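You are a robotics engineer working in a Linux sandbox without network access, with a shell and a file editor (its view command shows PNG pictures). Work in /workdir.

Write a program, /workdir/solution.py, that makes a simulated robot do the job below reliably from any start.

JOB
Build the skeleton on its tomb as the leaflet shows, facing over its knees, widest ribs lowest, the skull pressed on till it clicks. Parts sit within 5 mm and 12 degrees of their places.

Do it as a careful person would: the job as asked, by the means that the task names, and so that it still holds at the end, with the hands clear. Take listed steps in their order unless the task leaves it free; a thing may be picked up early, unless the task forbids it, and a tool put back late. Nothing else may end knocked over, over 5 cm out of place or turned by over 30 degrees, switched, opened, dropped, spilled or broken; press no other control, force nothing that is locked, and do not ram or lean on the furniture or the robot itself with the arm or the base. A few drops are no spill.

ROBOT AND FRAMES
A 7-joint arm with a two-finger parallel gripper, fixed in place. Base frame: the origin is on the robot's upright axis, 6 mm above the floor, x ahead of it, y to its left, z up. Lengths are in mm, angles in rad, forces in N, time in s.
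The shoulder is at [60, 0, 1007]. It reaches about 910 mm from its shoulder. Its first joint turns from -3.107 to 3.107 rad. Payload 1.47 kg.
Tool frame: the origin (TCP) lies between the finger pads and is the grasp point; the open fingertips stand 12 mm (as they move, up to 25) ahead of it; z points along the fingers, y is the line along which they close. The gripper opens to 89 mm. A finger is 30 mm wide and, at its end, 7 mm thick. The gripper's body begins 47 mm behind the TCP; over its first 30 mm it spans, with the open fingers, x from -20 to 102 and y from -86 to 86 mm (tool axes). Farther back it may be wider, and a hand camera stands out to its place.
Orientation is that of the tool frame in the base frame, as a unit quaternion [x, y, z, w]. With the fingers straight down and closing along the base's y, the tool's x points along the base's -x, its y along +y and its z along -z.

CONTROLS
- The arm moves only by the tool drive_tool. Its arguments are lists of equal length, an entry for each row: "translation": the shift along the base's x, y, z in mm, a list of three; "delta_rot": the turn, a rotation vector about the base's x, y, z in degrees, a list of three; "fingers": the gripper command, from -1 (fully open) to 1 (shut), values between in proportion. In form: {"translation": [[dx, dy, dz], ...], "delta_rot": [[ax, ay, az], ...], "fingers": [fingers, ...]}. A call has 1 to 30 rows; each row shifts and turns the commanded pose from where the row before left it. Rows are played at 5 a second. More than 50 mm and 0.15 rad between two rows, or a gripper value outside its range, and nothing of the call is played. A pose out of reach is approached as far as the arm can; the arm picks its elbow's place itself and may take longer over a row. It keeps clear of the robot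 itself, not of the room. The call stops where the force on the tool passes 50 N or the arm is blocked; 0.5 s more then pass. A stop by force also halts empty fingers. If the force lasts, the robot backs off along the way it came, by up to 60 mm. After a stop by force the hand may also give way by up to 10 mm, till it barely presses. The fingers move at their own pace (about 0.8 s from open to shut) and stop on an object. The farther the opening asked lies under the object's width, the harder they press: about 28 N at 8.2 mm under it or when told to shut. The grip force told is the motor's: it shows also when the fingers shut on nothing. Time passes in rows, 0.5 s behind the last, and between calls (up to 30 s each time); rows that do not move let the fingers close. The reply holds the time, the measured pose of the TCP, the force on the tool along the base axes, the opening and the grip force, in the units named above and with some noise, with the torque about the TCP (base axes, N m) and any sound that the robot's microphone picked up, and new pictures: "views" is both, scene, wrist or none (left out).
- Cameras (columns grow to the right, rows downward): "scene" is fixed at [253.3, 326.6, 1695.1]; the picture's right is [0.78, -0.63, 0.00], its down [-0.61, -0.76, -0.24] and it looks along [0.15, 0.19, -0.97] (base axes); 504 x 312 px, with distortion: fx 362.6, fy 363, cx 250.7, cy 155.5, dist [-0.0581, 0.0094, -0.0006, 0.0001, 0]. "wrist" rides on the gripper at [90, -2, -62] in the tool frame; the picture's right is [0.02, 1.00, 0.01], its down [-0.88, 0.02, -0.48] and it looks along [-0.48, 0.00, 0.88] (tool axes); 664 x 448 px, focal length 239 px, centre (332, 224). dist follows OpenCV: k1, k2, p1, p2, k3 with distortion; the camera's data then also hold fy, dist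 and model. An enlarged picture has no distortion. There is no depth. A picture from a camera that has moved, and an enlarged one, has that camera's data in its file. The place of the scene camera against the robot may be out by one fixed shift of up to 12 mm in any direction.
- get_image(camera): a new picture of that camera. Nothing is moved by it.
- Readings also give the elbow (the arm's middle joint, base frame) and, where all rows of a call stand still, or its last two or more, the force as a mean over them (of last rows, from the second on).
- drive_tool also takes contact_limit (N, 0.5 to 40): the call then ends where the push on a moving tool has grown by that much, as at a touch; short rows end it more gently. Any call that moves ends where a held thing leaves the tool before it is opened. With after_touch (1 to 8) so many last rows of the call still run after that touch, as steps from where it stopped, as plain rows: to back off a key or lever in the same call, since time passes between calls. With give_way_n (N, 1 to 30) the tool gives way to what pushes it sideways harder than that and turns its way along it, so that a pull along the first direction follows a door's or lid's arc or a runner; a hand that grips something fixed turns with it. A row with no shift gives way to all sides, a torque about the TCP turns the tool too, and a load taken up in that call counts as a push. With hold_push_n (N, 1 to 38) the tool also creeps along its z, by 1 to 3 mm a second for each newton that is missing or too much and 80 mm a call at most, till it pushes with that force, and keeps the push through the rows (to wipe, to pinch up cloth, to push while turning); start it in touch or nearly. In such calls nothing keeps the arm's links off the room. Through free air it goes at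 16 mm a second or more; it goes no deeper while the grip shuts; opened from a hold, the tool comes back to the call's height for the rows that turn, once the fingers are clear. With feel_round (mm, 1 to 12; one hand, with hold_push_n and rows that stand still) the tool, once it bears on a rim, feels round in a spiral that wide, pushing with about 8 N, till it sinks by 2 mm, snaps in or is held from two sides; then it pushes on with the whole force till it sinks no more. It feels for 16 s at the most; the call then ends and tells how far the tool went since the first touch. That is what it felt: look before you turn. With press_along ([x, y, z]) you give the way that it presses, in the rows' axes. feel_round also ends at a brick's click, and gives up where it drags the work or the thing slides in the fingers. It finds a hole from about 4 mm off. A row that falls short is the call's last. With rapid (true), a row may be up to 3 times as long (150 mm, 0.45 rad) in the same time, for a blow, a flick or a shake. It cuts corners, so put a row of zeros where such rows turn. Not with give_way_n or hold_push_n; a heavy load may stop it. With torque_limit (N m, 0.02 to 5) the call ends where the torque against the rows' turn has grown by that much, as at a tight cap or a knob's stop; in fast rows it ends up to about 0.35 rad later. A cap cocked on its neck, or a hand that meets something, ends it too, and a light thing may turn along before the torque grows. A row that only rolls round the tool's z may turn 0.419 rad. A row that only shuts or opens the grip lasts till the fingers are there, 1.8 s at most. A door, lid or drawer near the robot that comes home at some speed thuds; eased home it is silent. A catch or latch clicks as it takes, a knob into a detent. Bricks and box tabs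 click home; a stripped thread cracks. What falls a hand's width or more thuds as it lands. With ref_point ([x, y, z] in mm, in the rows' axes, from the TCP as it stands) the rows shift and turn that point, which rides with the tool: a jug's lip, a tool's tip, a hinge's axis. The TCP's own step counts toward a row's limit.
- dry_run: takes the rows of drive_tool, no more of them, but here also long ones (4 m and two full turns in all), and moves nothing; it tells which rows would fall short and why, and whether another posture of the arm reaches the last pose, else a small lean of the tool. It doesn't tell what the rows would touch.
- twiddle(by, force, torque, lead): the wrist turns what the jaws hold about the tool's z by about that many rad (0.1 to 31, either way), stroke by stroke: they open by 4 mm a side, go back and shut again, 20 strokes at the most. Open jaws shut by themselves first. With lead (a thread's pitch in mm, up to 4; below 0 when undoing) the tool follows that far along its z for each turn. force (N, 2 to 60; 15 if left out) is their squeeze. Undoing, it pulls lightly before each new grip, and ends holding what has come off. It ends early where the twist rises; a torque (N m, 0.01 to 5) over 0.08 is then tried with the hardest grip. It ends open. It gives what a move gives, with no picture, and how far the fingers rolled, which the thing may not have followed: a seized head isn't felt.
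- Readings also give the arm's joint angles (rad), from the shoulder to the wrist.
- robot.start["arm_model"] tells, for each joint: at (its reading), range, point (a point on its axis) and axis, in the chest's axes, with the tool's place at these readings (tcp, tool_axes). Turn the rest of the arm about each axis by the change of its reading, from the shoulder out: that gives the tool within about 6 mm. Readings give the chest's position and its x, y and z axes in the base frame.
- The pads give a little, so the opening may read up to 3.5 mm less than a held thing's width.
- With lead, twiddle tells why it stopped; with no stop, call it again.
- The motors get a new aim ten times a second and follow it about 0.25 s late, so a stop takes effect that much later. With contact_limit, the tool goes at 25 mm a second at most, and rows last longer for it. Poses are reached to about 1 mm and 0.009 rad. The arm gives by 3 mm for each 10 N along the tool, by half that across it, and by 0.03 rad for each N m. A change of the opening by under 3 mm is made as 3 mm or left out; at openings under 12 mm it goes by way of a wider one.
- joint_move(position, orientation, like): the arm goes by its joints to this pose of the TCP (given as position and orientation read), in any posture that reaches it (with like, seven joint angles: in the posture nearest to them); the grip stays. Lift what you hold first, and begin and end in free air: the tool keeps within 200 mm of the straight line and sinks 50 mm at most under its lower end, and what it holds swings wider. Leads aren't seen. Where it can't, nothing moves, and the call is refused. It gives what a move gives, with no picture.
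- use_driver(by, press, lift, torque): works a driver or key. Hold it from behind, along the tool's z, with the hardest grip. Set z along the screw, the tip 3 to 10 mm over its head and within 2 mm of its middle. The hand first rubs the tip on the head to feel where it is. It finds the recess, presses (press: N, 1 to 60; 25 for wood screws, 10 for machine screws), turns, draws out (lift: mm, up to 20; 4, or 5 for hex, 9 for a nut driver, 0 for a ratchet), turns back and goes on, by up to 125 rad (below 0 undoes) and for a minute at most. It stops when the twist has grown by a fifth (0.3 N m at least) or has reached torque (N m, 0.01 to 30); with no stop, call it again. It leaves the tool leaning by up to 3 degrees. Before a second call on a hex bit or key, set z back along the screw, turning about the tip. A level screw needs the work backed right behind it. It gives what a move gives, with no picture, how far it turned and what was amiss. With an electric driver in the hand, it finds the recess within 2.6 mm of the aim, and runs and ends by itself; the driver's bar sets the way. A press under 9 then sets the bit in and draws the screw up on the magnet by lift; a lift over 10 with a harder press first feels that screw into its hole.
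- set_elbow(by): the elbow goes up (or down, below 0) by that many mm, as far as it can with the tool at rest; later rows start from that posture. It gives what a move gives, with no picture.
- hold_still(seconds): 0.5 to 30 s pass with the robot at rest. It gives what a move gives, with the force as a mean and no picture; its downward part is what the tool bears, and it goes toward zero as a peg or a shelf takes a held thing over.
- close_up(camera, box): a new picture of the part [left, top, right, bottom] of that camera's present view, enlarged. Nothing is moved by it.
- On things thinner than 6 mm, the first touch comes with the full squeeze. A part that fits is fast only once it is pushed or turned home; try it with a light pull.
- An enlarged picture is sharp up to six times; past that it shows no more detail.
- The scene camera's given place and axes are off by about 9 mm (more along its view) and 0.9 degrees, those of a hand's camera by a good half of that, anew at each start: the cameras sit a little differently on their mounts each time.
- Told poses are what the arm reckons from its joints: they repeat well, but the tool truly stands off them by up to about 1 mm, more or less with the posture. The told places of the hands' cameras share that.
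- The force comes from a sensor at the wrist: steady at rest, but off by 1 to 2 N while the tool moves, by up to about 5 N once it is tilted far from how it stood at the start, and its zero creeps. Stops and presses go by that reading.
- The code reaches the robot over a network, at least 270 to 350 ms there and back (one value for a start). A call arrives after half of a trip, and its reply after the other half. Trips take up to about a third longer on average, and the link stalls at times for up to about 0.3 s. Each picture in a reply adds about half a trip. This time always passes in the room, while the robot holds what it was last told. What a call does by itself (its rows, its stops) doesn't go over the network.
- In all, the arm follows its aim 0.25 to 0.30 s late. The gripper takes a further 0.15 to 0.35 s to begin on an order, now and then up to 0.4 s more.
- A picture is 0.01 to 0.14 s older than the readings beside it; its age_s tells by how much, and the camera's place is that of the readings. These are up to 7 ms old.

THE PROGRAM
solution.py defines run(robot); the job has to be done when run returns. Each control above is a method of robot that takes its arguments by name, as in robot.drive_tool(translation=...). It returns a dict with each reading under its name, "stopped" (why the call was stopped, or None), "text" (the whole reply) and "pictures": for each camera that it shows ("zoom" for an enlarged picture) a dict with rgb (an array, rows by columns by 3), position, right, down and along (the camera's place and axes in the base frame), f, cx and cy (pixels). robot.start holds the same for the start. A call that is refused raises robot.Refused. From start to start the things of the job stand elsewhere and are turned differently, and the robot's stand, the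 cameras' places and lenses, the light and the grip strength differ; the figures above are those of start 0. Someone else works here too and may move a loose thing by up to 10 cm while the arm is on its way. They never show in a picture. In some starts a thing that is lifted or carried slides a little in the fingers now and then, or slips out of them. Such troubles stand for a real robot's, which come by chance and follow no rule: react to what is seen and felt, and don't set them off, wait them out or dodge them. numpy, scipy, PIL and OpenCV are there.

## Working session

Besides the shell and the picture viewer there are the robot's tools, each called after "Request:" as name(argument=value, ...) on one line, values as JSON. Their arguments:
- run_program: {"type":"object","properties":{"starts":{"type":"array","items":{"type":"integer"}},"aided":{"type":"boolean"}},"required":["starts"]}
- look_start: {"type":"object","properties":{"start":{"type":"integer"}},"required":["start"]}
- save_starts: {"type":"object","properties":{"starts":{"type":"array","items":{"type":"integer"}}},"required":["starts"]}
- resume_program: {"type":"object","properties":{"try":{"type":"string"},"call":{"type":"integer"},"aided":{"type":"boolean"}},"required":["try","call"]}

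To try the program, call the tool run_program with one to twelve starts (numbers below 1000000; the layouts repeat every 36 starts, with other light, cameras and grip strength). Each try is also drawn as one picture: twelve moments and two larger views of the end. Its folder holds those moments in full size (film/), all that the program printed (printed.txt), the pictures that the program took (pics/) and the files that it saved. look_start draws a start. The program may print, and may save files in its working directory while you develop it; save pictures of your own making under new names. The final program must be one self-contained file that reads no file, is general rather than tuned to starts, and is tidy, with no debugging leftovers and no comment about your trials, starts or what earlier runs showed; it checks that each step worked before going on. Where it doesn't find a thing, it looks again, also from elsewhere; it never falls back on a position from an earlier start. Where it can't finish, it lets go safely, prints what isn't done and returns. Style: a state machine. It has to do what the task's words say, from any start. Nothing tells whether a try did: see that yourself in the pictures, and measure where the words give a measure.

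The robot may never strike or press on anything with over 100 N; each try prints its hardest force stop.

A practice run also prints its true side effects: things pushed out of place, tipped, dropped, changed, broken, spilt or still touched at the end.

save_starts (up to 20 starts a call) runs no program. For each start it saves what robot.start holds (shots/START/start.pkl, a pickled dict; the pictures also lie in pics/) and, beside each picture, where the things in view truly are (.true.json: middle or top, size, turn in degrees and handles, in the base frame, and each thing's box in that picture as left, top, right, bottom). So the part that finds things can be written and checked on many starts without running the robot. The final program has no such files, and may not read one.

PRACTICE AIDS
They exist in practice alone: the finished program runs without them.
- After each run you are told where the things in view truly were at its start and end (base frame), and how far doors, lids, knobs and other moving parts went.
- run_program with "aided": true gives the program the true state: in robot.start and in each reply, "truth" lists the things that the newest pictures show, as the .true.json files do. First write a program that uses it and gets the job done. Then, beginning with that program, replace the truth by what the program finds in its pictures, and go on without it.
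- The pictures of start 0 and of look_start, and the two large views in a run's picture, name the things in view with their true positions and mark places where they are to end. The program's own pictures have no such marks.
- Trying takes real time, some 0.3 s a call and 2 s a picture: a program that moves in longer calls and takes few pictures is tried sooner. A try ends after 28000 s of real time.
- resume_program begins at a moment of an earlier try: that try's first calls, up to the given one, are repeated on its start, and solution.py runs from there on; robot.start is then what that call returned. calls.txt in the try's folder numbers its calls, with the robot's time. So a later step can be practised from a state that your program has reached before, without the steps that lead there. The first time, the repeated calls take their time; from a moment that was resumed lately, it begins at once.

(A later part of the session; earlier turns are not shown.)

```bash
cd /workdir && cat src/50_arm.py src/70_builder.py
```

```text
# ---------------------------------------------------------------- the robot's controls

class Setback(Exception):
    """A step did not work out."""


def camera_pose(picture):
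    axes = np.array([picture["right"], picture["down"], picture["along"]], float).T
    return pose(picture["position"], Rotation.from_matrix(axes).as_matrix())


class Arm:
    """Moves the tool through the scene and takes pictures with the hand camera."""

    WIDEST = 88.9

    def __init__(self, robot, scene):
        self.robot, self.scene = robot, scene
        self.model = Kinematics(robot.start)
        self.fingers = -1.0
        self.held = None  # the bone in the fingers, in the tool's frame
        self.clicked = False
        self.note(robot.start)
        self.aim = self.tool
        self.lens = robot.start["pictures"]["wrist"]
        self.mount = inv(self.tool) @ camera_pose(self.lens)
        self.correction = np.eye(4)

    def note(self, reply):
        self.tool = pose(reply["position"], Rotation.from_quat(reply["orientation"]).as_matrix())
        self.joints = np.array(reply["joint angles"], float)
        self.opening = float(reply["opening"])
        self.force = np.array(reply.get("mean force", reply["force"]), float)
        self.clicked |= any(sound in str(reply.get("heard")) for sound in ("click", "snap"))
        return reply

    def drive(self, *targets, stride=40.0, still=2, **options):
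        """Move straight from pose to pose, stride mm in a row. Tells whether it got there."""
        rows, start = [], self.aim
        for target in targets:
            way, twist = target[:3, 3] - self.aim[:3, 3], rotation_between(self.aim, target)
            count = int(np.ceil(max(norm(way) / stride, norm(twist) / 8.0, 1e-3)))
            rows += [np.r_[way, twist] / count] * count
            self.aim = target
        rows = np.array(rows + [np.zeros(6)] * still)
        for batch in np.array_split(rows, -(-len(rows) // 30)):
            reply = self.note(self.robot.drive_tool(
                translation=batch[:, :3].tolist(), delta_rot=batch[:, 3:].tolist(),
                fingers=[self.fingers] * len(batch), **options))
            if reply["stopped"] or any("out of reach" in key for key in reply):
                if "row's line" in (reply["stopped"] or "") and len(targets) == 1:
                    along = unit(self.aim[:3, 3] - start[:3, 3])
                    self.aim = pose(along * (along @ (self.tool - self.aim)[:3, 3])) @ self.aim
                else:
                    self.aim = self.tool
                return False
        return True

    def settle(self, target):
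        """Go to a pose in free air; the moves that follow make up for how far the tool stands off it."""
        self.drive(target, stride=8)
        self.aim = self.tool

    def lower(self, target, stride):
        """Go down gently, on past passing touches. Tells how far the tool stays above the target."""
        for _ in range(5):
            height = self.tool[2, 3]
            if self.drive(target, stride=stride, contact_limit=7) or self.tool[2, 3] > height - 0.7:
                break
        return self.tool[2, 3] - target[2, 3]

    def set_opening(self, opening):
        """Ask for an opening; the fingers go there during the next rows."""
        self.fingers = float(np.clip(1 - 2 * opening / self.WIDEST, -1, 1))

    def move_fingers(self, opening):
        self.set_opening(opening)
        self.drive(still=6)

    def travel(self, target, swivel=0.0):
        """Go to a pose by a way that is clear, arriving with the given swivel of the elbow."""
        load = self.held.skin()[::3] if self.held else ()
        opening = max(self.opening, (1 - self.fingers) * self.WIDEST / 2)
        tools, joints = Planner(self, self.scene).route(self.aim, self.joints, target, swivel, opening, load)
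        if abs(swivel - self.joints[2]) > 0.25:
            if not self.drive(tools[0]):
                raise Setback("the arm was stopped on its way")
            self.note(self.robot.joint_move(
                position=tools[-1][:3, 3].tolist(), like=joints[-1].tolist(),
                orientation=Rotation.from_matrix(tools[-1][:3, :3]).as_quat().tolist()))
            self.aim, tools = self.tool, tools[-1:]
        if not self.drive(*tools, target, stride=30.0 if self.held else 40.0, still=3):
            raise Setback("the arm was stopped on its way")

    def view(self, picture):
        told = camera_pose(picture)
        return View(picture, told @ self.correction, told @ inv(self.mount), self.opening)

    def calibrate(self, pictures, tools):
        mount = np.mean([inv(tool) @ camera_pose(picture) for picture, tool in zip(pictures, tools)], 0)
        self.mount = pose(mount[:3, 3], Rotation.from_matrix(mount[:3, :3]).as_matrix())
        self.correction = camera_correction([self.view(picture) for picture in pictures])

    def look(self, points, margin=10.0):
        """An enlarged picture of the part of the view that holds the points, and a margin in mm."""
        local = apply(inv(self.tool @ self.mount @ self.correction), points)
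        depth = np.maximum(local[:, 2:], 20.0)
        size = np.array(self.lens["rgb"].shape[1::-1], float)
        low = np.maximum(self.lens["f"] * ((local[:, :2] - margin) / depth).min(0) + size / 2, 0)
        high = np.minimum(self.lens["f"] * ((local[:, :2] + margin) / depth).max(0) + size / 2, size)
        half = size / 2 * np.clip(((high - low) / size).max(), 1 / 6, 1)
        middle = np.clip((low + high) / 2, half, size - half)
        reply = self.robot.close_up(camera="wrist", box=np.r_[middle - half, middle + half].tolist())
        return self.view(reply["pictures"]["zoom"])


# ---------------------------------------------------------------- the state machine

class State(Enum):
    SURVEY = auto()
    MOVE_TOMB = auto()
    CHOOSE = auto()
    NUDGE = auto()
    APPROACH = auto()
    GRIP = auto()
    CARRY = auto()
    SET_DOWN = auto()
    INSERT = auto()
    RELEASE = auto()
    PRESS = auto()
    INSPECT = auto()
    RECOVER = auto()
    GIVE_UP = auto()
    DONE = auto()


class Builder:
    """Each state has a method of its name, which does its work, checks it and gives the next state."""

    PATIENCE = 10  # setbacks in one step before the job is given up

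    def __init__(self, robot):
        overhead = camera_pose(robot.start["pictures"]["scene"])
        level = robot.start["chest position"][2] - 270.0
        self.scene = Scene(apply(overhead, (0, 0, (level - overhead[2, 3]) / overhead[2, 2])))
        self.arm = Arm(robot, self.scene)
        self.surveyor = Surveyor(self.arm, self.scene)
        self.plan = None
        self.failed_grips = []
        self.setbacks = Counter()
        self.tries = 0
        self.skull_home = False

    def run(self):
        state = State.SURVEY
        while state is not State.DONE:
            if self.setbacks[self.step] >= self.PATIENCE:
                state = State.GIVE_UP
            try:
                state = getattr(self, state.name.lower())()
            except (Setback, self.arm.robot.Refused) as setback:
                print(f"{state.name}: {setback}")
                self.setbacks[self.step] += 1
                state = State.DONE if state is State.GIVE_UP else State.RECOVER

    # ---- the states

    def survey(self):
        self.surveyor.survey()
        scene = self.scene
        cramped = flat_gap(flat_tree(scene.fixtures()), scene.leg_room()) < 4
        far = self.arm.model.reach(scene.tomb.point(POST)) > EASY_REACH
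        return State.MOVE_TOMB if (cramped or far) and self.step <= step_of(PELVIS) else State.CHOOSE

    def move_tomb(self):
        """Take most of the tomb's weight by its post and slide it to where it can be worked on."""
        arm, scene = self.arm, self.scene
        move = Planner(arm, scene, scene.tomb, *scene.placed).tomb_move()
        if move is None:
            return State.CHOOSE
        hold = inv(scene.tomb.pose) @ move[0]
        arm.set_opening(30)
        arm.travel(raised(move[0], HOVER))
        self.measure_tomb([arm.look(scene.tomb.skin())])
        if arm.lower(scene.tomb.pose @ hold, stride=5) > 3:
            raise Setback("the fingers met something on their way to the post")
        unloaded, height = arm.force[2], arm.aim[2, 3]
        arm.move_fingers(0)
        while unloaded - arm.force[2] < 12 and arm.tool[2, 3] < height + 1.5 and arm.aim[2, 3] < height + 20:
            arm.drive(raised(arm.aim, 1.5))
        lift = arm.aim[2, 3] - height
        arm.drive(raised(move[1], lift), stride=3)
        arm.drive(move[1], stride=1.5)
        arm.move_fingers(30)
        scene.tomb.pose = arm.tool @ inv(hold)
        scene.tomb.pose = standing((*scene.tomb.position[:2], scene.table), yaw_of(scene.tomb.pose))
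        arm.drive(raised(arm.aim, HOVER), stride=10, still=3)
        self.measure_tomb([arm.look(scene.tomb.skin())])
        return State.CHOOSE

    def choose(self):
        """Plan the next move: clear the legs' room, else do the next step, else make its bone easier to take."""
        if step_of(SKULL) in self.scene.placed and not self.skull_home:
            return State.PRESS
        if self.step == len(STEPS):
            return State.INSPECT
        if not self.candidates():
            raise Setback(f"no {STEPS[self.step][0].name} is found")
        self.plan = (cheapest(self.plan_aside(bone) for bone in self.scene.loose if self.hinders_legs(bone))
                     or self.plan_step() or cheapest(self.plan_aside(bone) for bone in self.candidates()))
        return State.APPROACH if self.plan else State.NUDGE

    def nudge(self):
        arm = self.arm
        bones = [bone for bone in self.candidates() if not self.scene.in_holder(bone)]
        if not bones:
            raise Setback(f"there is no way to take the {STEPS[self.step][0].name}")
        start, end = Planner(arm, self.scene, bones[0]).nudge(bones[0])
        arm.set_opening(0)
        arm.travel(raised(start, HOVER))
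        self.scene.loose.remove(bones[0])
        if arm.lower(start, stride=5) < 3:
            arm.drive(end, stride=4, contact_limit=4)
        arm.drive(raised(arm.aim, 40), stride=10)
        self.setbacks[self.step] += 1
        return State.SURVEY

    def approach(self):
        """Go over the bone and see that it is still as it was planned for."""
        arm, plan, bone = self.arm, self.plan, self.plan.bone
        self.failed_grips.append(plan.grip)
        arm.set_opening(plan.grip.opening)
        arm.travel(drawn_back(bone.pose @ plan.grip.tool, HOVER), plan.pick_swivel)
        self.scene.loose.remove(bone)
        plan.bone = self.measure_loose(bone)
        if distance(plan.bone.pose, bone.pose) < 3 and norm(rotation_between(plan.bone.pose, bone.pose)) < 5:
            return State.GRIP
        self.scene.loose.append(plan.bone)
        self.failed_grips.pop()
        self.setbacks[self.step] += 0.3
        return State.CHOOSE

    def grip(self):
        arm, grip, bone = self.arm, self.plan.grip, self.plan.bone
        tool = bone.pose @ grip.tool
        if not arm.drive(tool, stride=5, contact_limit=5):
            if distance(arm.tool, tool) > 2.5:
                raise Setback(f"the fingers met something on their way to the {bone.shape.name}")
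            arm.drive(raised(arm.aim, 0.8))
        before = arm.tool
        arm.move_fingers(0)
        if not -4.5 < arm.opening - grip.width < 2.5:
            raise Setback(f"the fingers did not close on the {bone.shape.name}")
        arm.held = bone.at(inv(before) @ bone.pose)
        arm.drive(raised(arm.aim, 20), stride=5, still=0)
        self.check_hold()
        self.tries = 0
        return State.CARRY

    def carry(self):
        arm, plan = self.arm, self.plan
        arm.travel(aiming(plan.goal.pose @ inv(arm.held.pose), plan.goal, plan.aside), plan.place_swivel)
        self.check_hold()
        return State.SET_DOWN if plan.goal.step is None else State.INSERT

    def set_down(self):
        arm, plan = self.arm, self.plan
        self.measure_hold(arm.look(apply(arm.tool, arm.held.skin())))
        tool = plan.goal.pose @ inv(arm.held.pose)
        arm.drive(raised(tool, AIM_HEIGHT), stride=10)
        arm.lower(raised(tool, -0.5), stride=2)
        self.open_and_withdraw()
        self.setbacks[self.step] += 0.7
        self.scene.loose.append(self.measure_loose(plan.bone.at(plan.goal.pose)))
        self.failed_grips = []
        return State.CHOOSE

    def insert(self):
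        """Line the bone up by a picture that shows both it and its post or socket, and lower it home."""
        arm, plan = self.arm, self.plan
        mouth = plan.goal.pose[:3, 3] + (0 if arm.held.shape.pegged else plan.goal.slide) * UP
        close = arm.look(np.r_[apply(arm.tool, arm.held.skin()), mouth + 12 * np.c_[circle(8), np.zeros(8)]], 5)
        held = self.measure_hold(close)
        goal = plan.goal = self.measure_place([close, arm.look(self.scene.tomb.skin())], held)
        seat = goal.pose @ inv(arm.held.pose)
        arm.drive(raised(seat, goal.slide + AIM_HEIGHT), stride=10, still=0)
        arm.settle(raised(seat, goal.slide + 6))
        arm.settle(raised(seat, goal.slide + 2.5))
        arm.clicked = False
        home = (arm.lower(raised(seat, goal.slide - 7), stride=1.2) < 3
                and arm.lower(raised(seat, -0.5), stride=4) < (6 if held.shape is SKULL else 4))
        self.check_hold()
        if home:
            return State.RELEASE
        arm.drive(raised(seat, goal.slide + AIM_HEIGHT), stride=6)
        arm.drive(aiming(seat, goal, plan.aside), stride=10, still=3)
        self.check_hold()
        self.tries += 1
        if self.tries > 3:
            raise Setback(f"the {held.shape.name} does not go home")
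        return State.INSERT

    def release(self):
        arm, scene, step = self.arm, self.scene, self.plan.goal.step
        self.open_and_withdraw()
        place = scene.place(step)
        seen = fit(place, [arm.look(place.skin())], (0.5, 0.5, 1, 1.5, 1.5, 4, 0), 4.0, scene.points(clutter=False))
        if seen.score < 0.35:
            raise Setback(f"the {place.shape.name} is not seen in its place")
        scene.placed[step] = inv(scene.tomb.pose) @ seen.pose
        self.skull_home |= place.shape is SKULL and arm.clicked
        self.failed_grips = []
        return State.CHOOSE

    def press(self):
        """Press on the skull with shut fingers, ever harder and giving way sideways, till it clicks."""
        arm = self.arm
        crown = self.scene.place(step_of(SKULL)).point((0, 0, SKULL.skin()[:, 2].max()))
        tool = hand_pose(crown + tip_reach(0) * UP, arm.model.bearing(crown))
        arm.set_opening(0)
        arm.travel(raised(tool, 25))
        unloaded, arm.clicked = arm.force, False
        arm.lower(tool, stride=3)
        for _ in range(30):
            push, clicked = arm.force - unloaded, arm.clicked
            if push[2] > 44 or not arm.drive(shift(*np.clip(0.4 * push[:2], -1.5, 1.5), -2.5) @ arm.aim, stride=1.3) or clicked:
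                break
        arm.drive(raised(tool, 35), stride=6)
        self.skull_home = arm.clicked
        if not self.skull_home:
            raise Setback("the skull did not click")
        return State.CHOOSE

    def inspect(self):
        """Look at the skeleton from three sides. The stack is right if its top is."""
        scene = self.scene
        steps = [step for step, (kind, _) in enumerate(STEPS) if kind in (LEG, SHOULDERS, SKULL, ARM)]
        views = self.surveyor.observe(np.vstack([scene.place(step).skin() for step in steps]), 3,
                                      without=(scene.tomb, *scene.placed))
        self.measure_tomb(views)
        for step in steps:
            place = scene.place(step)
            seen = fit(scene.built(step), views, (1, 1, 1, 2, 2, 3, 0), 4.0, scene.points(step, clutter=False))
            if (seen.score < 0.35 or distance(seen.pose, place.pose) > 4.5
                    or norm(rotation_between(seen.pose, place.pose)) > 11):
                if place.shape.pegged:
                    del scene.placed[step]
                    raise Setback(f"one {place.shape.name} is out of place")
                print(f"Not confirmed: the {place.shape.name} is not seen in its place.")
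        print("All bones are on the tomb and the skull has clicked.")
        return State.DONE

    def recover(self):
        self.let_go()
        return State.SURVEY

    def give_up(self):
        undone = [kind.name for step, (kind, _) in enumerate(STEPS) if step not in self.scene.placed]
        print("Not done:", ", ".join(undone + ["the skull's click"] * (not self.skull_home)) or "the last check")
        self.let_go()
        return State.DONE

    # ---- what to do next

    @property
    def step(self):
        """The first step that is not done."""
        return next(step for step in itertools.count() if step not in self.scene.placed)

    def candidates(self):
        return [bone for bone in self.scene.loose if bone.shape is STEPS[self.step][0]]

    def goals(self, step):
        place = self.scene.place(step)
        slide = PEG_LENGTH * place.scale if place.shape.pegged else self.scene.tomb.point(POST)[2] - place.position[2]
        return [Goal(place.pose @ turn("z", yaw), step, slide) for yaw in place.shape.symmetries]

    def plan_step(self):
        """The best plan for the next step. Of a pair of limbs, the first leaves the other the side that suits it."""
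        arm, scene, kind, bones = self.arm, self.scene, STEPS[self.step][0], self.candidates()
        sides = [step for step in range(len(STEPS)) if STEPS[step][0] is kind and step not in scene.placed]
        plans = []
        for bone, step in itertools.product(bones, sides if kind.pegged else sides[:1]):
            plan = Planner(arm, scene, bone).plan(bone, self.goals(step), self.failed_grips)
            if plan and kind.pegged and len(bones) == len(sides) == 2:
                sequel = Planner(arm, scene, *bones).plan(bones[bone is bones[0]], self.goals(sum(sides) - step))
                plan.cost += sequel.cost if sequel else 30
            plans.append(plan)
        return cheapest(plans)

    def hinders_legs(self, bone):
        """Whether a bone lies where a leg goes, or would be shut in by it."""
        room = self.scene.leg_room()
        gap = flat_gap(flat_tree(bone.skin()), room)
        if gap > 50 or bone.shape is LEG or self.scene.in_holder(bone):
            return False
        return gap < 6 or not Planner(self.arm, self.scene, bone, reserved=room).plan(bone, self.goals(step_of(bone.shape)))

    def plan_aside(self, bone):
        """A plan to put a bone down in the clear: a limb on its side, another bone as upright as it gets."""
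        kind = bone.shape
        attitudes = [] if self.scene.in_holder(bone) else [bone.pose]
        for (_, line, _), angle in itertools.product(kind.holds, (90, -90)):
            tipped = bone.pose @ pose(rotation=Rotation.from_rotvec(angle * unit(np.array(line)), degrees=True).as_matrix())
            if abs(tipped[2, "xy".find(kind.tumbles_about)]) > 0.95 if kind.pegged else lean_of(tipped) < lean_of(bone.pose) - 20:
                attitudes.append(tipped)
        planner = Planner(self.arm, self.scene, bone)
        return planner.plan(bone, planner.free_goals(bone, attitudes), self.failed_grips)

    # ---- checks

    def check_hold(self):
        if self.arm.opening < 3:
            self.arm.held = None
            raise Setback(f"the {self.plan.bone.shape.name} is no longer in the fingers")

    def measure_loose(self, bone):
        """See exactly how a bone lies under the hand."""
        lean = 3 if lean_of(bone.pose) > 0.01 else 0
        seen = fit(bone, [self.arm.look(bone.skin(), 15)], (4, 4, 0.1, lean, lean, 8, 0), 4.0,
                   self.scene.points(clutter=False))
        if seen.score < FOUND:
            raise Setback(f"the {bone.shape.name} is no longer as it was")
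        return seen

    def measure_hold(self, view):
        """See how the bone sits in the fingers; it counts as slid only if that fits the picture better."""
        expected = self.arm.held.at(view.tool @ self.arm.held.pose)
        about = dict(axes=view.tool[:3, :3], pivot=apply(view.tool, self.plan.grip.middle))
        firm = fit(expected, [view], (0.4, 1, 0.4, 2, 2, 4, 0), 2.0, **about)
        slid = fit(expected, [view], (3, 1, 3, 3, 10, 5, 0), 6.0, **about)
        seen = slid if slid.score > firm.score + 0.05 else firm
        if seen.score < 0.4:
            raise Setback(f"the {seen.shape.name} is not seen well in the fingers")
        self.arm.held = seen.at(inv(view.tool) @ seen.pose)
        return seen

    def measure_tomb(self, views, *held):
        scene = self.scene
        others = np.vstack([scene.points(scene.tomb, clutter=False)] + [bone.skin() for bone in held])
        tomb = fit(scene.tomb, views, (3, 3, 0, 0, 0, 2, 0), 3.0, others)
        if tomb.score < 0.4:
            raise Setback("the tomb is no longer where it was")
        scene.tomb.pose = tomb.pose

    def measure_place(self, views, held):
        """See where the tomb or, for an arm, the shoulder bone is now. Gives the goal."""
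        scene, offset = self.scene, np.eye(4)
        if held.shape is ARM:
            step = step_of(SHOULDERS)
            seen = fit(scene.built(step), views, (1, 1, 0.2, 0.3, 0.5, 2, 0), 3.0,
                       np.r_[scene.points(step, clutter=False), held.skin()])
            if seen.score < 0.4:
                raise Setback("the shoulder bone is no longer where it was")
            offset = seen.pose @ inv(scene.place(step).pose)
        else:
            self.measure_tomb(views, held)
        goal = min(self.goals(self.plan.goal.step), key=lambda goal: norm(rotation_between(goal.pose, held.pose)))
        return replace(goal, pose=offset @ goal.pose)

    # ---- letting go

    def open_and_withdraw(self):
        self.arm.move_fingers(self.plan.grip.opening - 4)
        self.arm.held = None
        self.arm.drive(drawn_back(self.arm.aim, self.plan.goal.retreat), stride=10, still=3)

    def let_go(self):
        """Get the hand clear, laying whatever it holds on a free part of the table."""
        arm = self.arm
        arm.drive(still=4)
        if arm.held and arm.opening > 3:
            arm.drive(raised(arm.aim, 20), stride=5)
            bone = arm.held.at(hand_pose(arm.tool[:3, 3], arm.model.bearing(self.scene.middle), 10) @ arm.held.pose)
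            tool = cheapest(Planner(arm, self.scene).free_goals(bone, [bone.pose])).pose @ inv(arm.held.pose)
            arm.travel(raised(tool, 40))
            arm.drive(raised(tool, -20), stride=3, contact_limit=3)
        arm.move_fingers(max(arm.opening + PLAY, 30))
        arm.held = None
        arm.drive(drawn_back(arm.aim, 40), stride=8)


def run(robot):
    Builder(robot).run()
```

```bash
cd /workdir && cat src/30_vision.py src/35_search.py src/60_survey.py
```

```text
# ---------------------------------------------------------------- fitting shapes to pictures

class View:
    """A picture of the hand camera, with the poses of the camera and the tool."""

    MIX = np.array([[1 / 3, 1 / 3, 1 / 3], [0.9, 0.0, -0.9], [-0.4, 0.8, -0.4]], np.float32)

    def __init__(self, picture, camera, tool, opening):
        self.rgb = np.ascontiguousarray(picture["rgb"], np.uint8)
        self.f = picture["f"]
        self.centre = np.array([picture["cx"], picture["cy"]]) - 0.5
        self.size = np.array(self.rgb.shape[1::-1])
        self.camera, self.tool, self.opening = camera, tool, opening
        self.colours = cv2.GaussianBlur(self.rgb.astype(np.float32), (0, 0), 0.7) @ self.MIX.T

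    @property
    def eye(self):
        return self.camera[:3, 3]

    @cached_property
    def tints(self):
        return tints(self)

    @cached_property
    def ivory(self):
        return ivory(self)

    @cached_property
    def bare(self):
        return bare_table(self)

    def project(self, points):
        """Pixels and depths of points in the base frame."""
        local = (np.asarray(points, float) - self.eye) @ self.camera[:3, :3]
        depth = np.maximum(local[..., 2], 3.0)
        return self.centre + self.f * local[..., :2] / depth[..., None], depth

    def rays(self, pixels):
        flat = (np.asarray(pixels, float) - self.centre) / self.f
        return unit(np.concatenate([flat, np.ones_like(flat[..., :1])], -1)) @ self.camera[:3, :3].T

    def on_level(self, pixels, z):
        rays = self.rays(pixels)
        return self.eye + rays * (z - self.eye[2]) / np.minimum(rays[..., 2:], -0.05)

    def shows(self, points, margin=3):
        """Which points are inside the picture and not behind a finger."""
        pixels, depth = self.project(points)
        shown = (depth > 10) & (pixels > margin).all(1) & (pixels < self.size - 1 - margin).all(1)
        to_tool = inv(self.tool)
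        eye = apply(to_tool, self.eye)
        way = apply(to_tool, points) - eye + 1e-9
        for low, high in finger_boxes(self.opening):
            one, other = (low - 0.7 - eye) / way, (high + 0.7 - eye) / way
            enters = np.minimum(one, other).max(1)
            shown &= (enters > 1) | (enters > np.maximum(one, other).min(1))
        return shown

    def silhouettes(self, shape, frame):
        """For each solid, its outline as a closed loop of points in the base frame."""
        eye, loops = apply(inv(frame), self.eye), []
        for grazed in shape.grazing_points(eye):
            points = apply(frame, grazed)
            order = cv2.convexHull(self.project(points)[0].astype(np.float32), returnPoints=False)[:, 0]
            loops.append(points[np.r_[order, order[0]]])
        return loops

    def fill(self, loops):
        mask = np.zeros(self.rgb.shape[:2], np.uint8)
        for loop in loops:
            pixels = np.clip(self.project(loop)[0], -2e4, 2e4)
            cv2.fillConvexPoly(mask, np.round(pixels * 8).astype(np.int32), 1, shift=3)
        return mask

    def depths(self, points, typical):
        """A half-size map of the nearest depth of surfaces given as points about 3 mm apart."""
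        nearest = np.full(self.size[::-1] // 2 + 1, 1e4, np.float32)
        pixels, depth = self.project(points)
        inside = (pixels > 0).all(1) & (pixels < self.size - 1).all(1)
        x, y = np.round(pixels[inside] / 2).astype(int).T
        np.minimum.at(nearest, (y, x), depth[inside])
        width = 2 * int(1.15 * self.f / typical) + 1
        return cv2.erode(nearest, np.ones((width, width), np.uint8))


@dataclass(eq=False)
class Body:
    """A shape at a pose and a scale. Its score is the share of its outline found in pictures."""
    shape: Shape
    pose: np.ndarray
    scale: float
    score: float = 0.0

    @property
    def frame(self):
        return self.pose @ np.diag([self.scale] * 3 + [1])

    @property
    def position(self):
        return self.pose[:3, 3]

    @property
    def middle(self):
        return self.point(self.shape.skin().mean(0))

    def at(self, new_pose):
        return Body(self.shape, new_pose, self.scale, self.score)

    def point(self, local):
        return apply(self.frame, local)

    def skin(self):
        return self.point(self.shape.skin())


@dataclass
class Outline:
    """Samples along the edges that a body should show in a view."""
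    points: np.ndarray
    pixels: np.ndarray
    depth: np.ndarray
    normals: np.ndarray
    dark: np.ndarray
    weight: np.ndarray
    line: np.ndarray


def pick(image, pixels):
    x, y = np.round(pixels).astype(int).T
    return image[np.clip(y, 0, image.shape[0] - 1), np.clip(x, 0, image.shape[1] - 1)]


def outline(body, view, hidden=None, spacing=4.0):
    frame = body.frame
    loops = view.silhouettes(body.shape, frame)
    eye = apply(inv(frame), view.eye)
    lines = [(k, loop, False, 1.0) for k, loop in enumerate(loops) if body.shape.solids[k].traced]
    for k, rim in enumerate(body.shape.rims, len(loops)):
        if rim.faces_eye(eye):
            lines.append((k, apply(frame, rim.points), rim.dark, rim.weight))
    columns = [(np.zeros((0, 3)), np.zeros((0, 2)), np.zeros(0, bool), np.zeros(0), np.zeros(0, int))]
    for k, line, dark, weight in lines:
        pixels, depth = view.project(line)
        steps = np.diff(pixels, axis=0)
        run = np.r_[0, np.cumsum(norm(steps, axis=1) + 1e-9)]
        count = int(np.clip(run[-1] / spacing, 12 if dark else 2, 800))
        place = np.interp((np.arange(count) + 0.5) * run[-1] / count, run, np.arange(len(run)))
        i, part = place.astype(int), place % 1
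        part = part / depth[i + 1] / (part / depth[i + 1] + (1 - part) / depth[i])
        columns.append((line[i] + part[:, None] * (line[i + 1] - line[i]), unit(steps[i])[:, ::-1] * (-1, 1),
                        np.full(count, dark), np.full(count, weight), np.full(count, k)))
    points, normals, dark, weight, line = (np.concatenate(column) for column in zip(*columns))
    pixels, depth = view.project(points)
    keep = view.shows(points)
    keep &= (line >= len(loops)) | (pick(view.fill(loops), pixels - 2.0 * normals) == 0)
    if hidden is not None:
        keep &= pick(hidden, pixels / 2) > depth - 5
    return Outline(*(column[keep] for column in (points, pixels, depth, normals, dark, weight, line)))


def find_edges(view, samples, reach, count=3):
    """The strongest edges across each sample: their offsets (px) and how much each is trusted."""
    steps = np.arange(-reach - 2, reach + 3, dtype=np.float32)
    tangents = samples.normals[:, ::-1] * (1, -1)
    profile = 0
    for side in (-1.5, 0.0, 1.5):
        grid = (samples.pixels + side * tangents)[:, None] + steps[:, None] * samples.normals[:, None]
        profile = profile + cv2.remap(view.colours, grid.astype(np.float32), None, cv2.INTER_CUBIC,
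                                      borderMode=cv2.BORDER_REPLICATE) / 3
    slope = (profile[:, 2:] - profile[:, :-2]) / 2
    strength = np.where(samples.dark[:, None], np.maximum(slope[..., 0], -0.6 * slope[..., 0]), norm(slope, axis=2))
    before, middle, after = strength[:, :-2], strength[:, 1:-1], strength[:, 2:]
    floor = ndimage.grey_opening(strength, size=(1, 9), mode="nearest")[:, 1:-1]
    peaks = np.where((middle >= before) & (middle > after), middle - floor, 0)
    offsets = steps[2:-2] + np.clip(0.5 * (after - before) / np.maximum(2 * middle - before - after, 1e-6), -1, 1)
    best = np.argsort(-peaks, axis=1)[:, :count]
    peaks, offsets = np.take_along_axis(peaks, best, 1), np.take_along_axis(offsets, best, 1)
    return offsets, np.clip((peaks - 0.7) / 1.6, 0, 1) * np.sqrt(peaks / (peaks[:, :1] + 1e-6))


def agreement(body, views, masks):
    """The share of a body's outline that lies on edges in the views."""
    found = total = 0.0
    for view, hidden in zip(views, masks):
        samples = outline(body, view, hidden)
        if len(samples.pixels):
            offsets, trust = find_edges(view, samples, 6)
            near = np.abs(offsets) < (0.7 + 0.2 * view.f / samples.depth)[:, None]
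            found += samples.weight @ (trust * near).max(1)
            total += samples.weight.sum()
    return found / max(total, 60.0)


def fit(body, views, spread, reach, others=None, axes=np.eye(3), pivot=None):
    """Move a body till its outline lies on the edges in the views.

    spread tells how far it may be off: three shifts and three turns (about pivot, along axes)
    and the scale. Edges are first sought within reach (mm). others are points on things that may hide it."""
    spread = np.r_[spread[:3], np.radians(spread[3:6]), spread[6]]
    masks = [None if others is None else view.depths(others, norm(body.position - view.eye)) for view in views]
    pivot = body.position if pivot is None else pivot
    start, state = body, np.zeros(7)
    for window in (reach, reach * 0.6, reach * 0.3, reach * 0.15, 0.0, 0.0):
        columns = []
        for view, hidden in zip(views, masks):
            samples = outline(body, view, hidden)
            if len(samples.pixels) < 5:
                continue
            grain = samples.depth / view.f
            offsets, trust = find_edges(view, samples, int(np.clip(max(window, 0.5) / np.median(grain), 3, 60)))
            slant = -(samples.normals * (samples.pixels - view.centre)).sum(1) / view.f
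            across = np.c_[samples.normals, slant] @ view.camera[:3, :3].T
            lever = samples.points - pivot - axes @ (state * spread)[:3]
            rows = np.c_[across @ axes, np.cross(lever, across) @ axes,
                         (across * (samples.points - body.position)).sum(1)]
            columns.append((rows * spread, offsets * grain[:, None], trust, samples.weight, grain))
        if not columns:
            return Body(start.shape, start.pose, start.scale)
        rows, offsets, trust, weight, grain = (np.concatenate(column) for column in zip(*columns))
        weight = weight * min(1.0, 60 * len(columns) / weight.sum()) / (0.06 + 0.3 * grain + 0.05 * window) ** 2
        step = np.zeros(7)
        for share in (0.7, 0.5, 0.35, 0.25, 0.18, 0.12):
            width = (share * window + 0.12 + 0.7 * grain)[:, None]
            belief = trust / (1 + ((offsets - (rows @ step)[:, None]) / width) ** 2) ** 2
            chosen = np.take_along_axis(offsets, belief.argmax(1)[:, None], 1)[:, 0]
            weighted = rows.T * (weight * belief.max(1))
            step = np.linalg.solve(weighted @ rows + np.eye(7), weighted @ chosen - state)
        state += step
        change = state * spread
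        motion = pose(pivot + axes @ change[:3], Rotation.from_rotvec(axes @ change[3:6]).as_matrix()) @ pose(-pivot)
        body = Body(start.shape, motion @ start.pose, start.scale * (1 + change[6]))
    body.score = agreement(body, views, masks)
    return body


# ---------------------------------------------------------------- finding things in pictures

def camera_correction(views):
    """How the camera truly sits against its told pose: the pose that makes the lines of
    sight to the same features in different views meet."""
    sift = cv2.SIFT_create(1500, contrastThreshold=0.02, enable_precise_upscale=True)
    found = [sift.detectAndCompute(cv2.cvtColor(view.rgb, cv2.COLOR_RGB2GRAY), None) for view in views]
    rays = [view.rays([key.pt for key in keys]) @ view.camera[:3, :3] for view, (keys, _) in zip(views, found)]
    cameras, sights, blur = [], [], []
    for i, j in itertools.combinations(range(len(views)), 2):
        for best, second in cv2.BFMatcher().knnMatch(found[i][1], found[j][1], k=2):
            if best.distance < 0.72 * second.distance and norm(views[i].eye - views[j].eye) > 30:
                cameras.append((views[i].camera, views[j].camera))
                sights.append((rays[i][best.queryIdx], rays[j][best.trainIdx]))
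                blur.append(np.hypot(found[i][0][best.queryIdx].size, found[j][0][best.trainIdx].size))
    cameras, sights = np.array(cameras), np.array(sights)
    weight = 1 / (0.4 + 40 * np.array(blur) / views[0].f)

    def correction(state):
        return pose(state[3:], Rotation.from_rotvec(state[:3] / 1000).as_matrix())

    def misses(state):
        """In mrad."""
        true = cameras @ correction(state)
        ways = np.einsum("nkij,nkj->nki", true[..., :3, :3], sights)
        normals = np.cross(np.diff(true[..., :3, 3], axis=1), ways)
        return 1000 * (normals[:, 0] * ways[:, 1]).sum(1) / norm(normals, axis=(1, 2))

    state = np.zeros(6)
    for limit, softness in ((40, 6), (10, 2), (4, 0.6)):
        kept = np.abs(misses(state)) < limit
        state = least_squares(lambda s: np.r_[(misses(s) * weight)[kept], s / 100], state,
                              loss="cauchy", f_scale=softness).x
    return correction(state)


def tints(view):
    """Brightness, yellowness and redness of each pixel, as logarithms against the table, which
    is the bluest large surface. Not a number where the fingers are."""
    logs = np.log(cv2.GaussianBlur(view.rgb.astype(np.float32), (0, 0), 0.9) + 4)
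    result = logs @ np.array([[1 / 3, 1 / 3, 1 / 3], [0.5, 0.5, -1], [1, -1, 0]], np.float32).T
    fingers = Shape([block(box_corners(*box)) for box in finger_boxes(view.opening)])
    result[cv2.dilate(view.fill(view.silhouettes(fingers, view.tool)), np.ones((9, 9), np.uint8)) > 0] = np.nan
    sample = result[::3, ::3].reshape(-1, 3)
    sample = sample[(sample[:, 0] > np.nanpercentile(sample[:, 0], 80) - 0.9) & (sample[:, 0] < np.log(240))]
    return result - np.median(sample[sample[:, 1] < np.percentile(sample[:, 1], 10) + 0.045], axis=0)


def ramp(values, low, high):
    return np.clip((values - low) / (high - low), 0, 1)


def ivory(view):
    """How much each pixel looks like bone, from 0 to 1: yellowish or, in glare, brighter than the table near it."""
    bright, yellow, red = np.moveaxis(view.tints, 2, 0)
    coarse = cv2.resize(np.nan_to_num(bright), None, fx=60 / view.f, fy=60 / view.f, interpolation=cv2.INTER_AREA)
    around = cv2.resize(ndimage.percentile_filter(coarse, 75, 15), bright.shape[::-1])
    glare = ramp(view.rgb.max(2), 165.0, 195.0) * ramp(bright - around, 0.05, 0.12)
    return (np.maximum(ramp(yellow, 0.04, 0.11), glare) * ramp(red, 0.19, 0.13)
            * ramp(bright, -1.1, -0.7)).astype(np.float32)


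def bare_table(view):
    """The pixels that show the table: smooth patches of its colour, not dark throughout."""
    tint = np.nan_to_num(view.tints, nan=-3.0)
    bright, yellow, red = np.moveaxis(cv2.blur(tint, (3, 3)), 2, 0)
    smooth = np.hypot(*np.gradient(bright)) < 0.045
    patches, _ = ndimage.label(smooth & (np.abs(yellow) < 0.035) & (np.abs(red) < 0.035))
    lit = np.bincount(patches[bright > -0.3], minlength=patches.max() + 1) > 300
    return (lit[patches] & (patches > 0)).astype(np.float32)


class Chart:
    """A square grid on a level, onto which pictures are laid."""

    def __init__(self, middle, half, grain):
        self.middle, self.grain = np.array(middle, float), grain
        self.half = int(half / grain)
        self.size = 2 * self.half + 1
        self.grid = self.points(np.dstack(np.meshgrid(*[np.arange(self.size)] * 2)))

    def points(self, cells):
        flat = (np.asarray(cells, float) - self.half) * self.grain
        return self.middle + np.concatenate([flat, np.zeros_like(flat[..., :1])], -1)

    def cells(self, points):
        return (np.asarray(points) - self.middle)[..., :2] / self.grain + self.half

    def lay(self, view, image, above=0.0):
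        pixels = view.project(self.grid + above * UP)[0].astype(np.float32)
        return cv2.remap(image, pixels, None, cv2.INTER_LINEAR, borderValue=(np.nan,) * 3)

    def peak(self, values):
        return self.grid[np.unravel_index(values.argmax(), values.shape)]

    def hull(self, points):
        """The cells inside the convex hull of the points."""
        corners = cv2.convexHull(np.round(self.cells(points)).astype(np.int32))
        return cv2.fillConvexPoly(np.zeros((self.size, self.size), np.uint8), corners, 1) > 0

    def distances(self, points):
        """For each cell, how far it is from the nearest of the points, seen from above."""
        empty = np.ones((self.size, self.size), bool)
        x, y = np.clip(np.round(self.cells(points)), 0, self.size - 1).astype(int).T
        empty[y, x] = False
        return ndimage.distance_transform_edt(empty) * self.grain


def known_mean(layers):
    """The mean over the layers that hold a number; a cell that few of them know counts less."""
    return np.nansum(layers, 0) / np.maximum(np.isfinite(layers).sum(0), len(layers) / 2).astype(np.float32)


def table_level(views, middle):
    """The height at which the views agree best about the table's outline."""
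    chart = Chart(middle, 450, 4.0)
    floors = [ramp(view.tints[..., 1], 0.1, 0.3) for view in views]

    def discord(above):
        layers = np.array([chart.lay(view, floor, above) for view, floor in zip(views, floors)])
        mean = known_mean(layers)
        rim = ndimage.distance_transform_edt(~ndimage.binary_opening(mean < 0.02, iterations=4)) < 10
        return np.nansum((layers - mean)[:, rim] ** 2) / rim.sum()

    return middle[2] + min(np.arange(-40.0, 41.0, 4.0), key=discord)


def find_box(shape, wooden, views, middle, scales):
    """Find the tomb or the holder by the rectangle of its top; middle is a point on the table."""
    chart = Chart(middle, 450, 2.5)
    half = shape.solids[0].centres.max(0)[:2] / chart.grain
    features, guesses = [view.tints for view in views], []
    for scale in scales:
        layers = np.array([chart.lay(view, tint, TOP * scale) for view, tint in zip(views, features)])
        slope = (np.gradient(layers, axis=2) + 1j * np.gradient(layers, axis=1)) ** 2
        edges = known_mean(slope.sum(3) * (np.abs(slope).sum(3) + 0.03 ** 2) ** -1)
        wood = known_mean(ramp(layers[..., 2], 0.05, 0.15))
        maps = np.dstack([edges.real, edges.imag, wood if wooden else 1 - wood]).astype(np.float32)
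        x, y = np.round(half * scale).astype(int)
        for yaw in range(0, 180, 4):
            warp = cv2.getRotationMatrix2D((chart.half, chart.half), yaw, 1.0)
            turned = cv2.warpAffine(maps, warp, maps.shape[:2])
            across = turned[..., :2] @ heading(2 * yaw)[:2].astype(np.float32)
            ends = np.sqrt(np.maximum(cv2.blur(across, (2, 2 * y)), 0))
            sides = np.sqrt(np.maximum(cv2.blur(-across, (2 * x, 2)), 0))
            score = sum(np.roll(ends, way * x, 1) + np.roll(sides, way * y, 0) for way in (1, -1))
            score *= cv2.blur(turned[..., 2], (2 * x, 2 * y))
            _, best, _, cell = cv2.minMaxLoc(score)
            place = chart.points(cv2.invertAffineTransform(warp) @ (*cell, 1))
            guesses.append(Body(shape, standing(place, yaw), scale, best))
    fits = [fit(guess.at(guess.pose @ turn("z", back)), views, (4, 4, 5, 0, 0, 4, 0.03), 6.0)
            for guess in distinct(guesses, 3, 15, 20) for back in (0, 180)]
    return max(fits, key=lambda body: body.score)


def distinct(bodies, count, apart, angle):
    """The bodies with the best scores, leaving out those that lie much like a better one."""
    kept = []
    for body in sorted(bodies, key=lambda body: -body.score):
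        if all(distance(body.pose, other.pose) > apart or norm(rotation_between(body.pose, other.pose)) > angle
               for other in kept):
            kept.append(body)
        if len(kept) == count:
            break
    return kept


def resting(body, attitude, spot):
    """The pose of a body that rests, in an attitude, on a spot."""
    points = body.at(attitude).skin()
    return pose(spot - (*points[:, :2].mean(0), points[:, 2].min())) @ attitude


def coverage(body, views):
    """The share of a body's image that has the colour of bone."""
    points = body.skin()[::3]
    shares = np.concatenate([pick(view.ivory, view.project(points[view.shows(points)])[0]) for view in views])
    return np.nansum(shares) / max(np.isfinite(shares).sum(), 1)


def likeness(body, views, chart, layers, slack):
    """Slide a body over the charted views by up to slack cells, to where bone colour fills it best."""
    size = chart.size - 2 * slack
    score = 0

    def paint(view, loops):
        mask = np.zeros((size, size), np.uint8)
        for loop in loops:
            cast = view.eye + (loop - view.eye) * (chart.middle[2] - view.eye[2]) / (loop[:, 2:] - view.eye[2])
            cv2.fillConvexPoly(mask, cv2.convexHull(np.round(chart.cells(cast) - slack).astype(np.int32)), 1)
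        return mask

    frame = body.frame
    for view, layer in zip(views, layers):
        eye = apply(inv(frame), view.eye)
        whole = paint(view, [apply(frame, points) for points in body.shape.grazing_points(eye)])
        dark = paint(view, [apply(frame, rim.points) for rim in body.shape.rims if rim.painted and rim.faces_eye(eye)])
        round_it = cv2.dilate(whole, np.ones((7, 7), np.uint8)) - whole
        pattern = (whole > dark) / max(whole.sum() - dark.sum(), 1) - (round_it + 2.0 * dark) / (round_it + 2 * dark).sum()
        score = score + cv2.matchTemplate(layer, pattern.astype(np.float32), cv2.TM_CCORR) / len(views)
    _, best, _, cell = cv2.minMaxLoc(score)
    return Body(body.shape, shift(*(np.array(cell) - slack) * chart.grain) @ body.pose, body.scale, best)


def recognise(kind, views, spot, scale, fallen, others):
    """The best fit of a kind of bone that lies on the level of a spot, near it."""
    chart = Chart(spot + 8 * UP, 100, 1.0)
    layers = []
    for view in views:
        pixels, depth = view.project(chart.grid.reshape(-1, 3))
        taken = pick(view.depths(others, np.median(depth)), pixels / 2) < depth + 3
        layers.append(np.nan_to_num(chart.lay(view, view.ivory), nan=0.3))
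        layers[-1].flat[taken] = 0.3
    bone = Body(kind, np.eye(4), scale)
    guesses = [likeness(bone.at(resting(bone, attitude, spot)), views, chart, layers, 36)
               for attitude in kind.attitudes(fallen)]
    guesses = distinct(guesses, 10 if fallen else 5, 6, 20)
    spread = (4, 4, 2, 15, 15, 15, 0) if fallen else (4, 4, 0.1, 0, 0, 15, 0)
    fits = [fit(guess, views, spread, 5.0, others, pivot=guess.middle)
            for guess in guesses if guess.score > max(0.15, guesses[0].score - 0.15)]
    if not fits:
        return Body(kind, guesses[0].pose, scale)
    best = max(fits, key=lambda body: body.score)
    best = fit(best, views, spread, 2.0, others, pivot=best.middle)
    best.score *= ramp(likeness(best, views, chart, layers, 1).score, *((0.45, 0.7) if kind is VERTEBRA else (0.05, 0.3)))
    return best


# ---------------------------------------------------------------- looking round

FOUND = 0.5  # the least score of a thing that counts as seen


class Surveyor:
    """Looks the table over with the hand camera and brings the scene up to date."""

    # Bearing from the table's middle, distance from the shoulder, twist and tilt of the hand.
    ROUND = ((0, 560, 0, 30), (-23, 540, 0, 30), (-15, 400, -80, 10), (3, 420, -120, 0),
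             (2, 400, 0, 30), (25, 560, 0, 30), (21, 420, 90, 10), (0, 520, 110, 20))

    def __init__(self, arm, scene):
        self.arm, self.scene = arm, scene
        self.rounds = 0

    def survey(self):
        scene = self.scene
        views = self.look_round()
        if scene.tomb is None:
            scene.middle[2] = table_level(views, scene.middle)
        scene.loose = [bone for bone in scene.loose if coverage(bone, views) > 0.5]
        self.find_tomb(views)
        self.find_holder(views)
        scene.chart_table(views)
        for level in (scene.table, scene.table + TOP * scene.scale)[:self.rounds]:
            self.find_bones(views, level, fallen=self.rounds > 1)
        scene.chart_clutter(views)

    def look_round(self):
        """Wide views from all round; each round takes them from somewhat other places."""
        arm, shoulder = self.arm, self.arm.model.shoulder
        middle = arm.model.bearing(self.scene.middle) + (0, 6, -6, 14, -14)[self.rounds % 5]
        arm.set_opening(arm.WIDEST)
        if not self.rounds:
            arm.drive(raised(arm.tool, max(shoulder[2] + 50 - arm.tool[2, 3], 0)))
        pictures, tools = [], []
        for bearing, reach, twist, tilt in self.ROUND:
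            arm.travel(hand_pose(shoulder + reach * heading(middle + bearing) + 35 * UP, middle + bearing + twist, tilt))
            pictures.append(arm.robot.get_image(camera="wrist")["pictures"]["wrist"])
            tools.append(arm.tool)
        if not self.rounds:
            arm.calibrate(pictures, tools)
        self.rounds += 1
        return [arm.view(picture) for picture in pictures]

    def observe(self, points, count, views=(), without=()):
        """Add enlarged views of some points, each from another side, till there are so many."""
        arm, views, middle = self.arm, list(views), (points.min(0) + points.max(0)) / 2
        planner = Planner(arm, self.scene, *without)
        while len(views) < count:
            eye = apply(arm.tool, arm.mount[:3, 3])
            if (views or unit(eye - middle)[2] < 0.88 or eye[2] < middle[2] + 250
                    or not planner.in_view(middle, arm.tool) or planner.hidden(middle, eye, 30)):
                arm.set_opening(arm.WIDEST)
                arm.travel(planner.lookout(middle, [view.eye for view in views]))
            views.append(arm.look(points))
        return views

    def find_tomb(self, views):
        scene, known = self.scene, self.scene.tomb
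        tomb = find_box(TOMB, False, views, scene.middle, [known.scale] if known else np.arange(0.88, 1.13, 0.04))
        if scene.placed and abs(wrap(yaw_of(tomb.pose) - yaw_of(known.pose))) > 90:
            tomb.pose = tomb.pose @ turn("z", 180)
        if known:
            tomb.pose[2, 3], tomb.scale = scene.table, known.scale
        scene.tomb = tomb
        close = self.observe(tomb.skin(), 1 if known else 3, without=(tomb, *scene.placed))
        spread = (3, 3, 0, 0, 0, 2, 0) if known else (3, 3, 3, 0, 0, 2, 0.02)
        scene.tomb = fit(tomb, close, spread, 3.0, scene.points(tomb, clutter=False))
        if scene.tomb.score < FOUND:
            scene.tomb = known
            raise Setback("the tomb is not found")
        scene.middle[2] = scene.tomb.position[2]

    def find_holder(self, views):
        scene = self.scene
        holder = scene.holder = find_box(HOLDER, True, views, scene.middle, [scene.scale])
        holder.pose[2, 3], holder.scale = scene.table, scene.scale
        if not {LEG, ARM} & set(scene.missing()):
            return
        close = self.observe(holder.point(box_corners((-50, -100, 0), (50, 100, 120))), 2, without=(holder,))
        for back, socket_ in itertools.product((0, 180), HOLDER_SOCKETS):
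            mouth = holder.pose @ turn("z", back) @ pose(np.array(socket_) * scene.scale)
            guesses = [Body(kind, mouth @ turn("z", yaw), scene.scale)
                       for kind in scene.missing() if kind.pegged for yaw in range(0, 360, 90)]
            if guesses and all(distance(mouth, bone.pose) > 15 for bone in scene.loose):
                limb = max(guesses, key=lambda guess: coverage(guess, close))
                limb = fit(limb, close, (1.5, 1.5, 0.7, 4, 4, 4, 0), 5.0, scene.points(clutter=False))
                if limb.score > FOUND and coverage(limb, close) > 0.6:
                    scene.loose.append(limb)

    def find_bones(self, views, level, fallen):
        scene = self.scene
        chart, promise = scene.promising_spots(views, level)
        for _ in range(18):
            if not scene.missing() or promise.max() < 0.1:
                return
            spot = chart.peak(promise)
            bone = self.identify(spot, fallen)
            if bone.score > FOUND:
                scene.loose.append(bone)
                promise[chart.distances(bone.skin()) < 14] = 0
            else:
                promise[chart.distances([spot]) < 30] = 0

    def identify(self, spot, fallen):
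        """The missing bone that is most like what lies at a spot."""
        scene = self.scene
        others = scene.points(clutter=False)
        room = spot + np.c_[circle(8) * (70 if fallen else 45), np.full(8, 15)]

        def best(kinds, views):
            bones = [recognise(kind, views, spot, scene.scale, tipped, others)
                     for kind in kinds for tipped in {False, fallen}]
            return max(bones, key=lambda bone: bone.score - 0.15 * (bone.shape is VERTEBRA)
                       - 0.06 * (lean_of(bone.pose) > 0.01))

        views = self.observe(room, 3 if fallen else 1)
        bone = best(scene.missing(), views)
        if len(views) == 1 and 0.4 < bone.score < (1.01 if bone.shape is SKULL else 0.7):
            bone = best(scene.missing(), self.observe(room, 3, views))
        return bone
```

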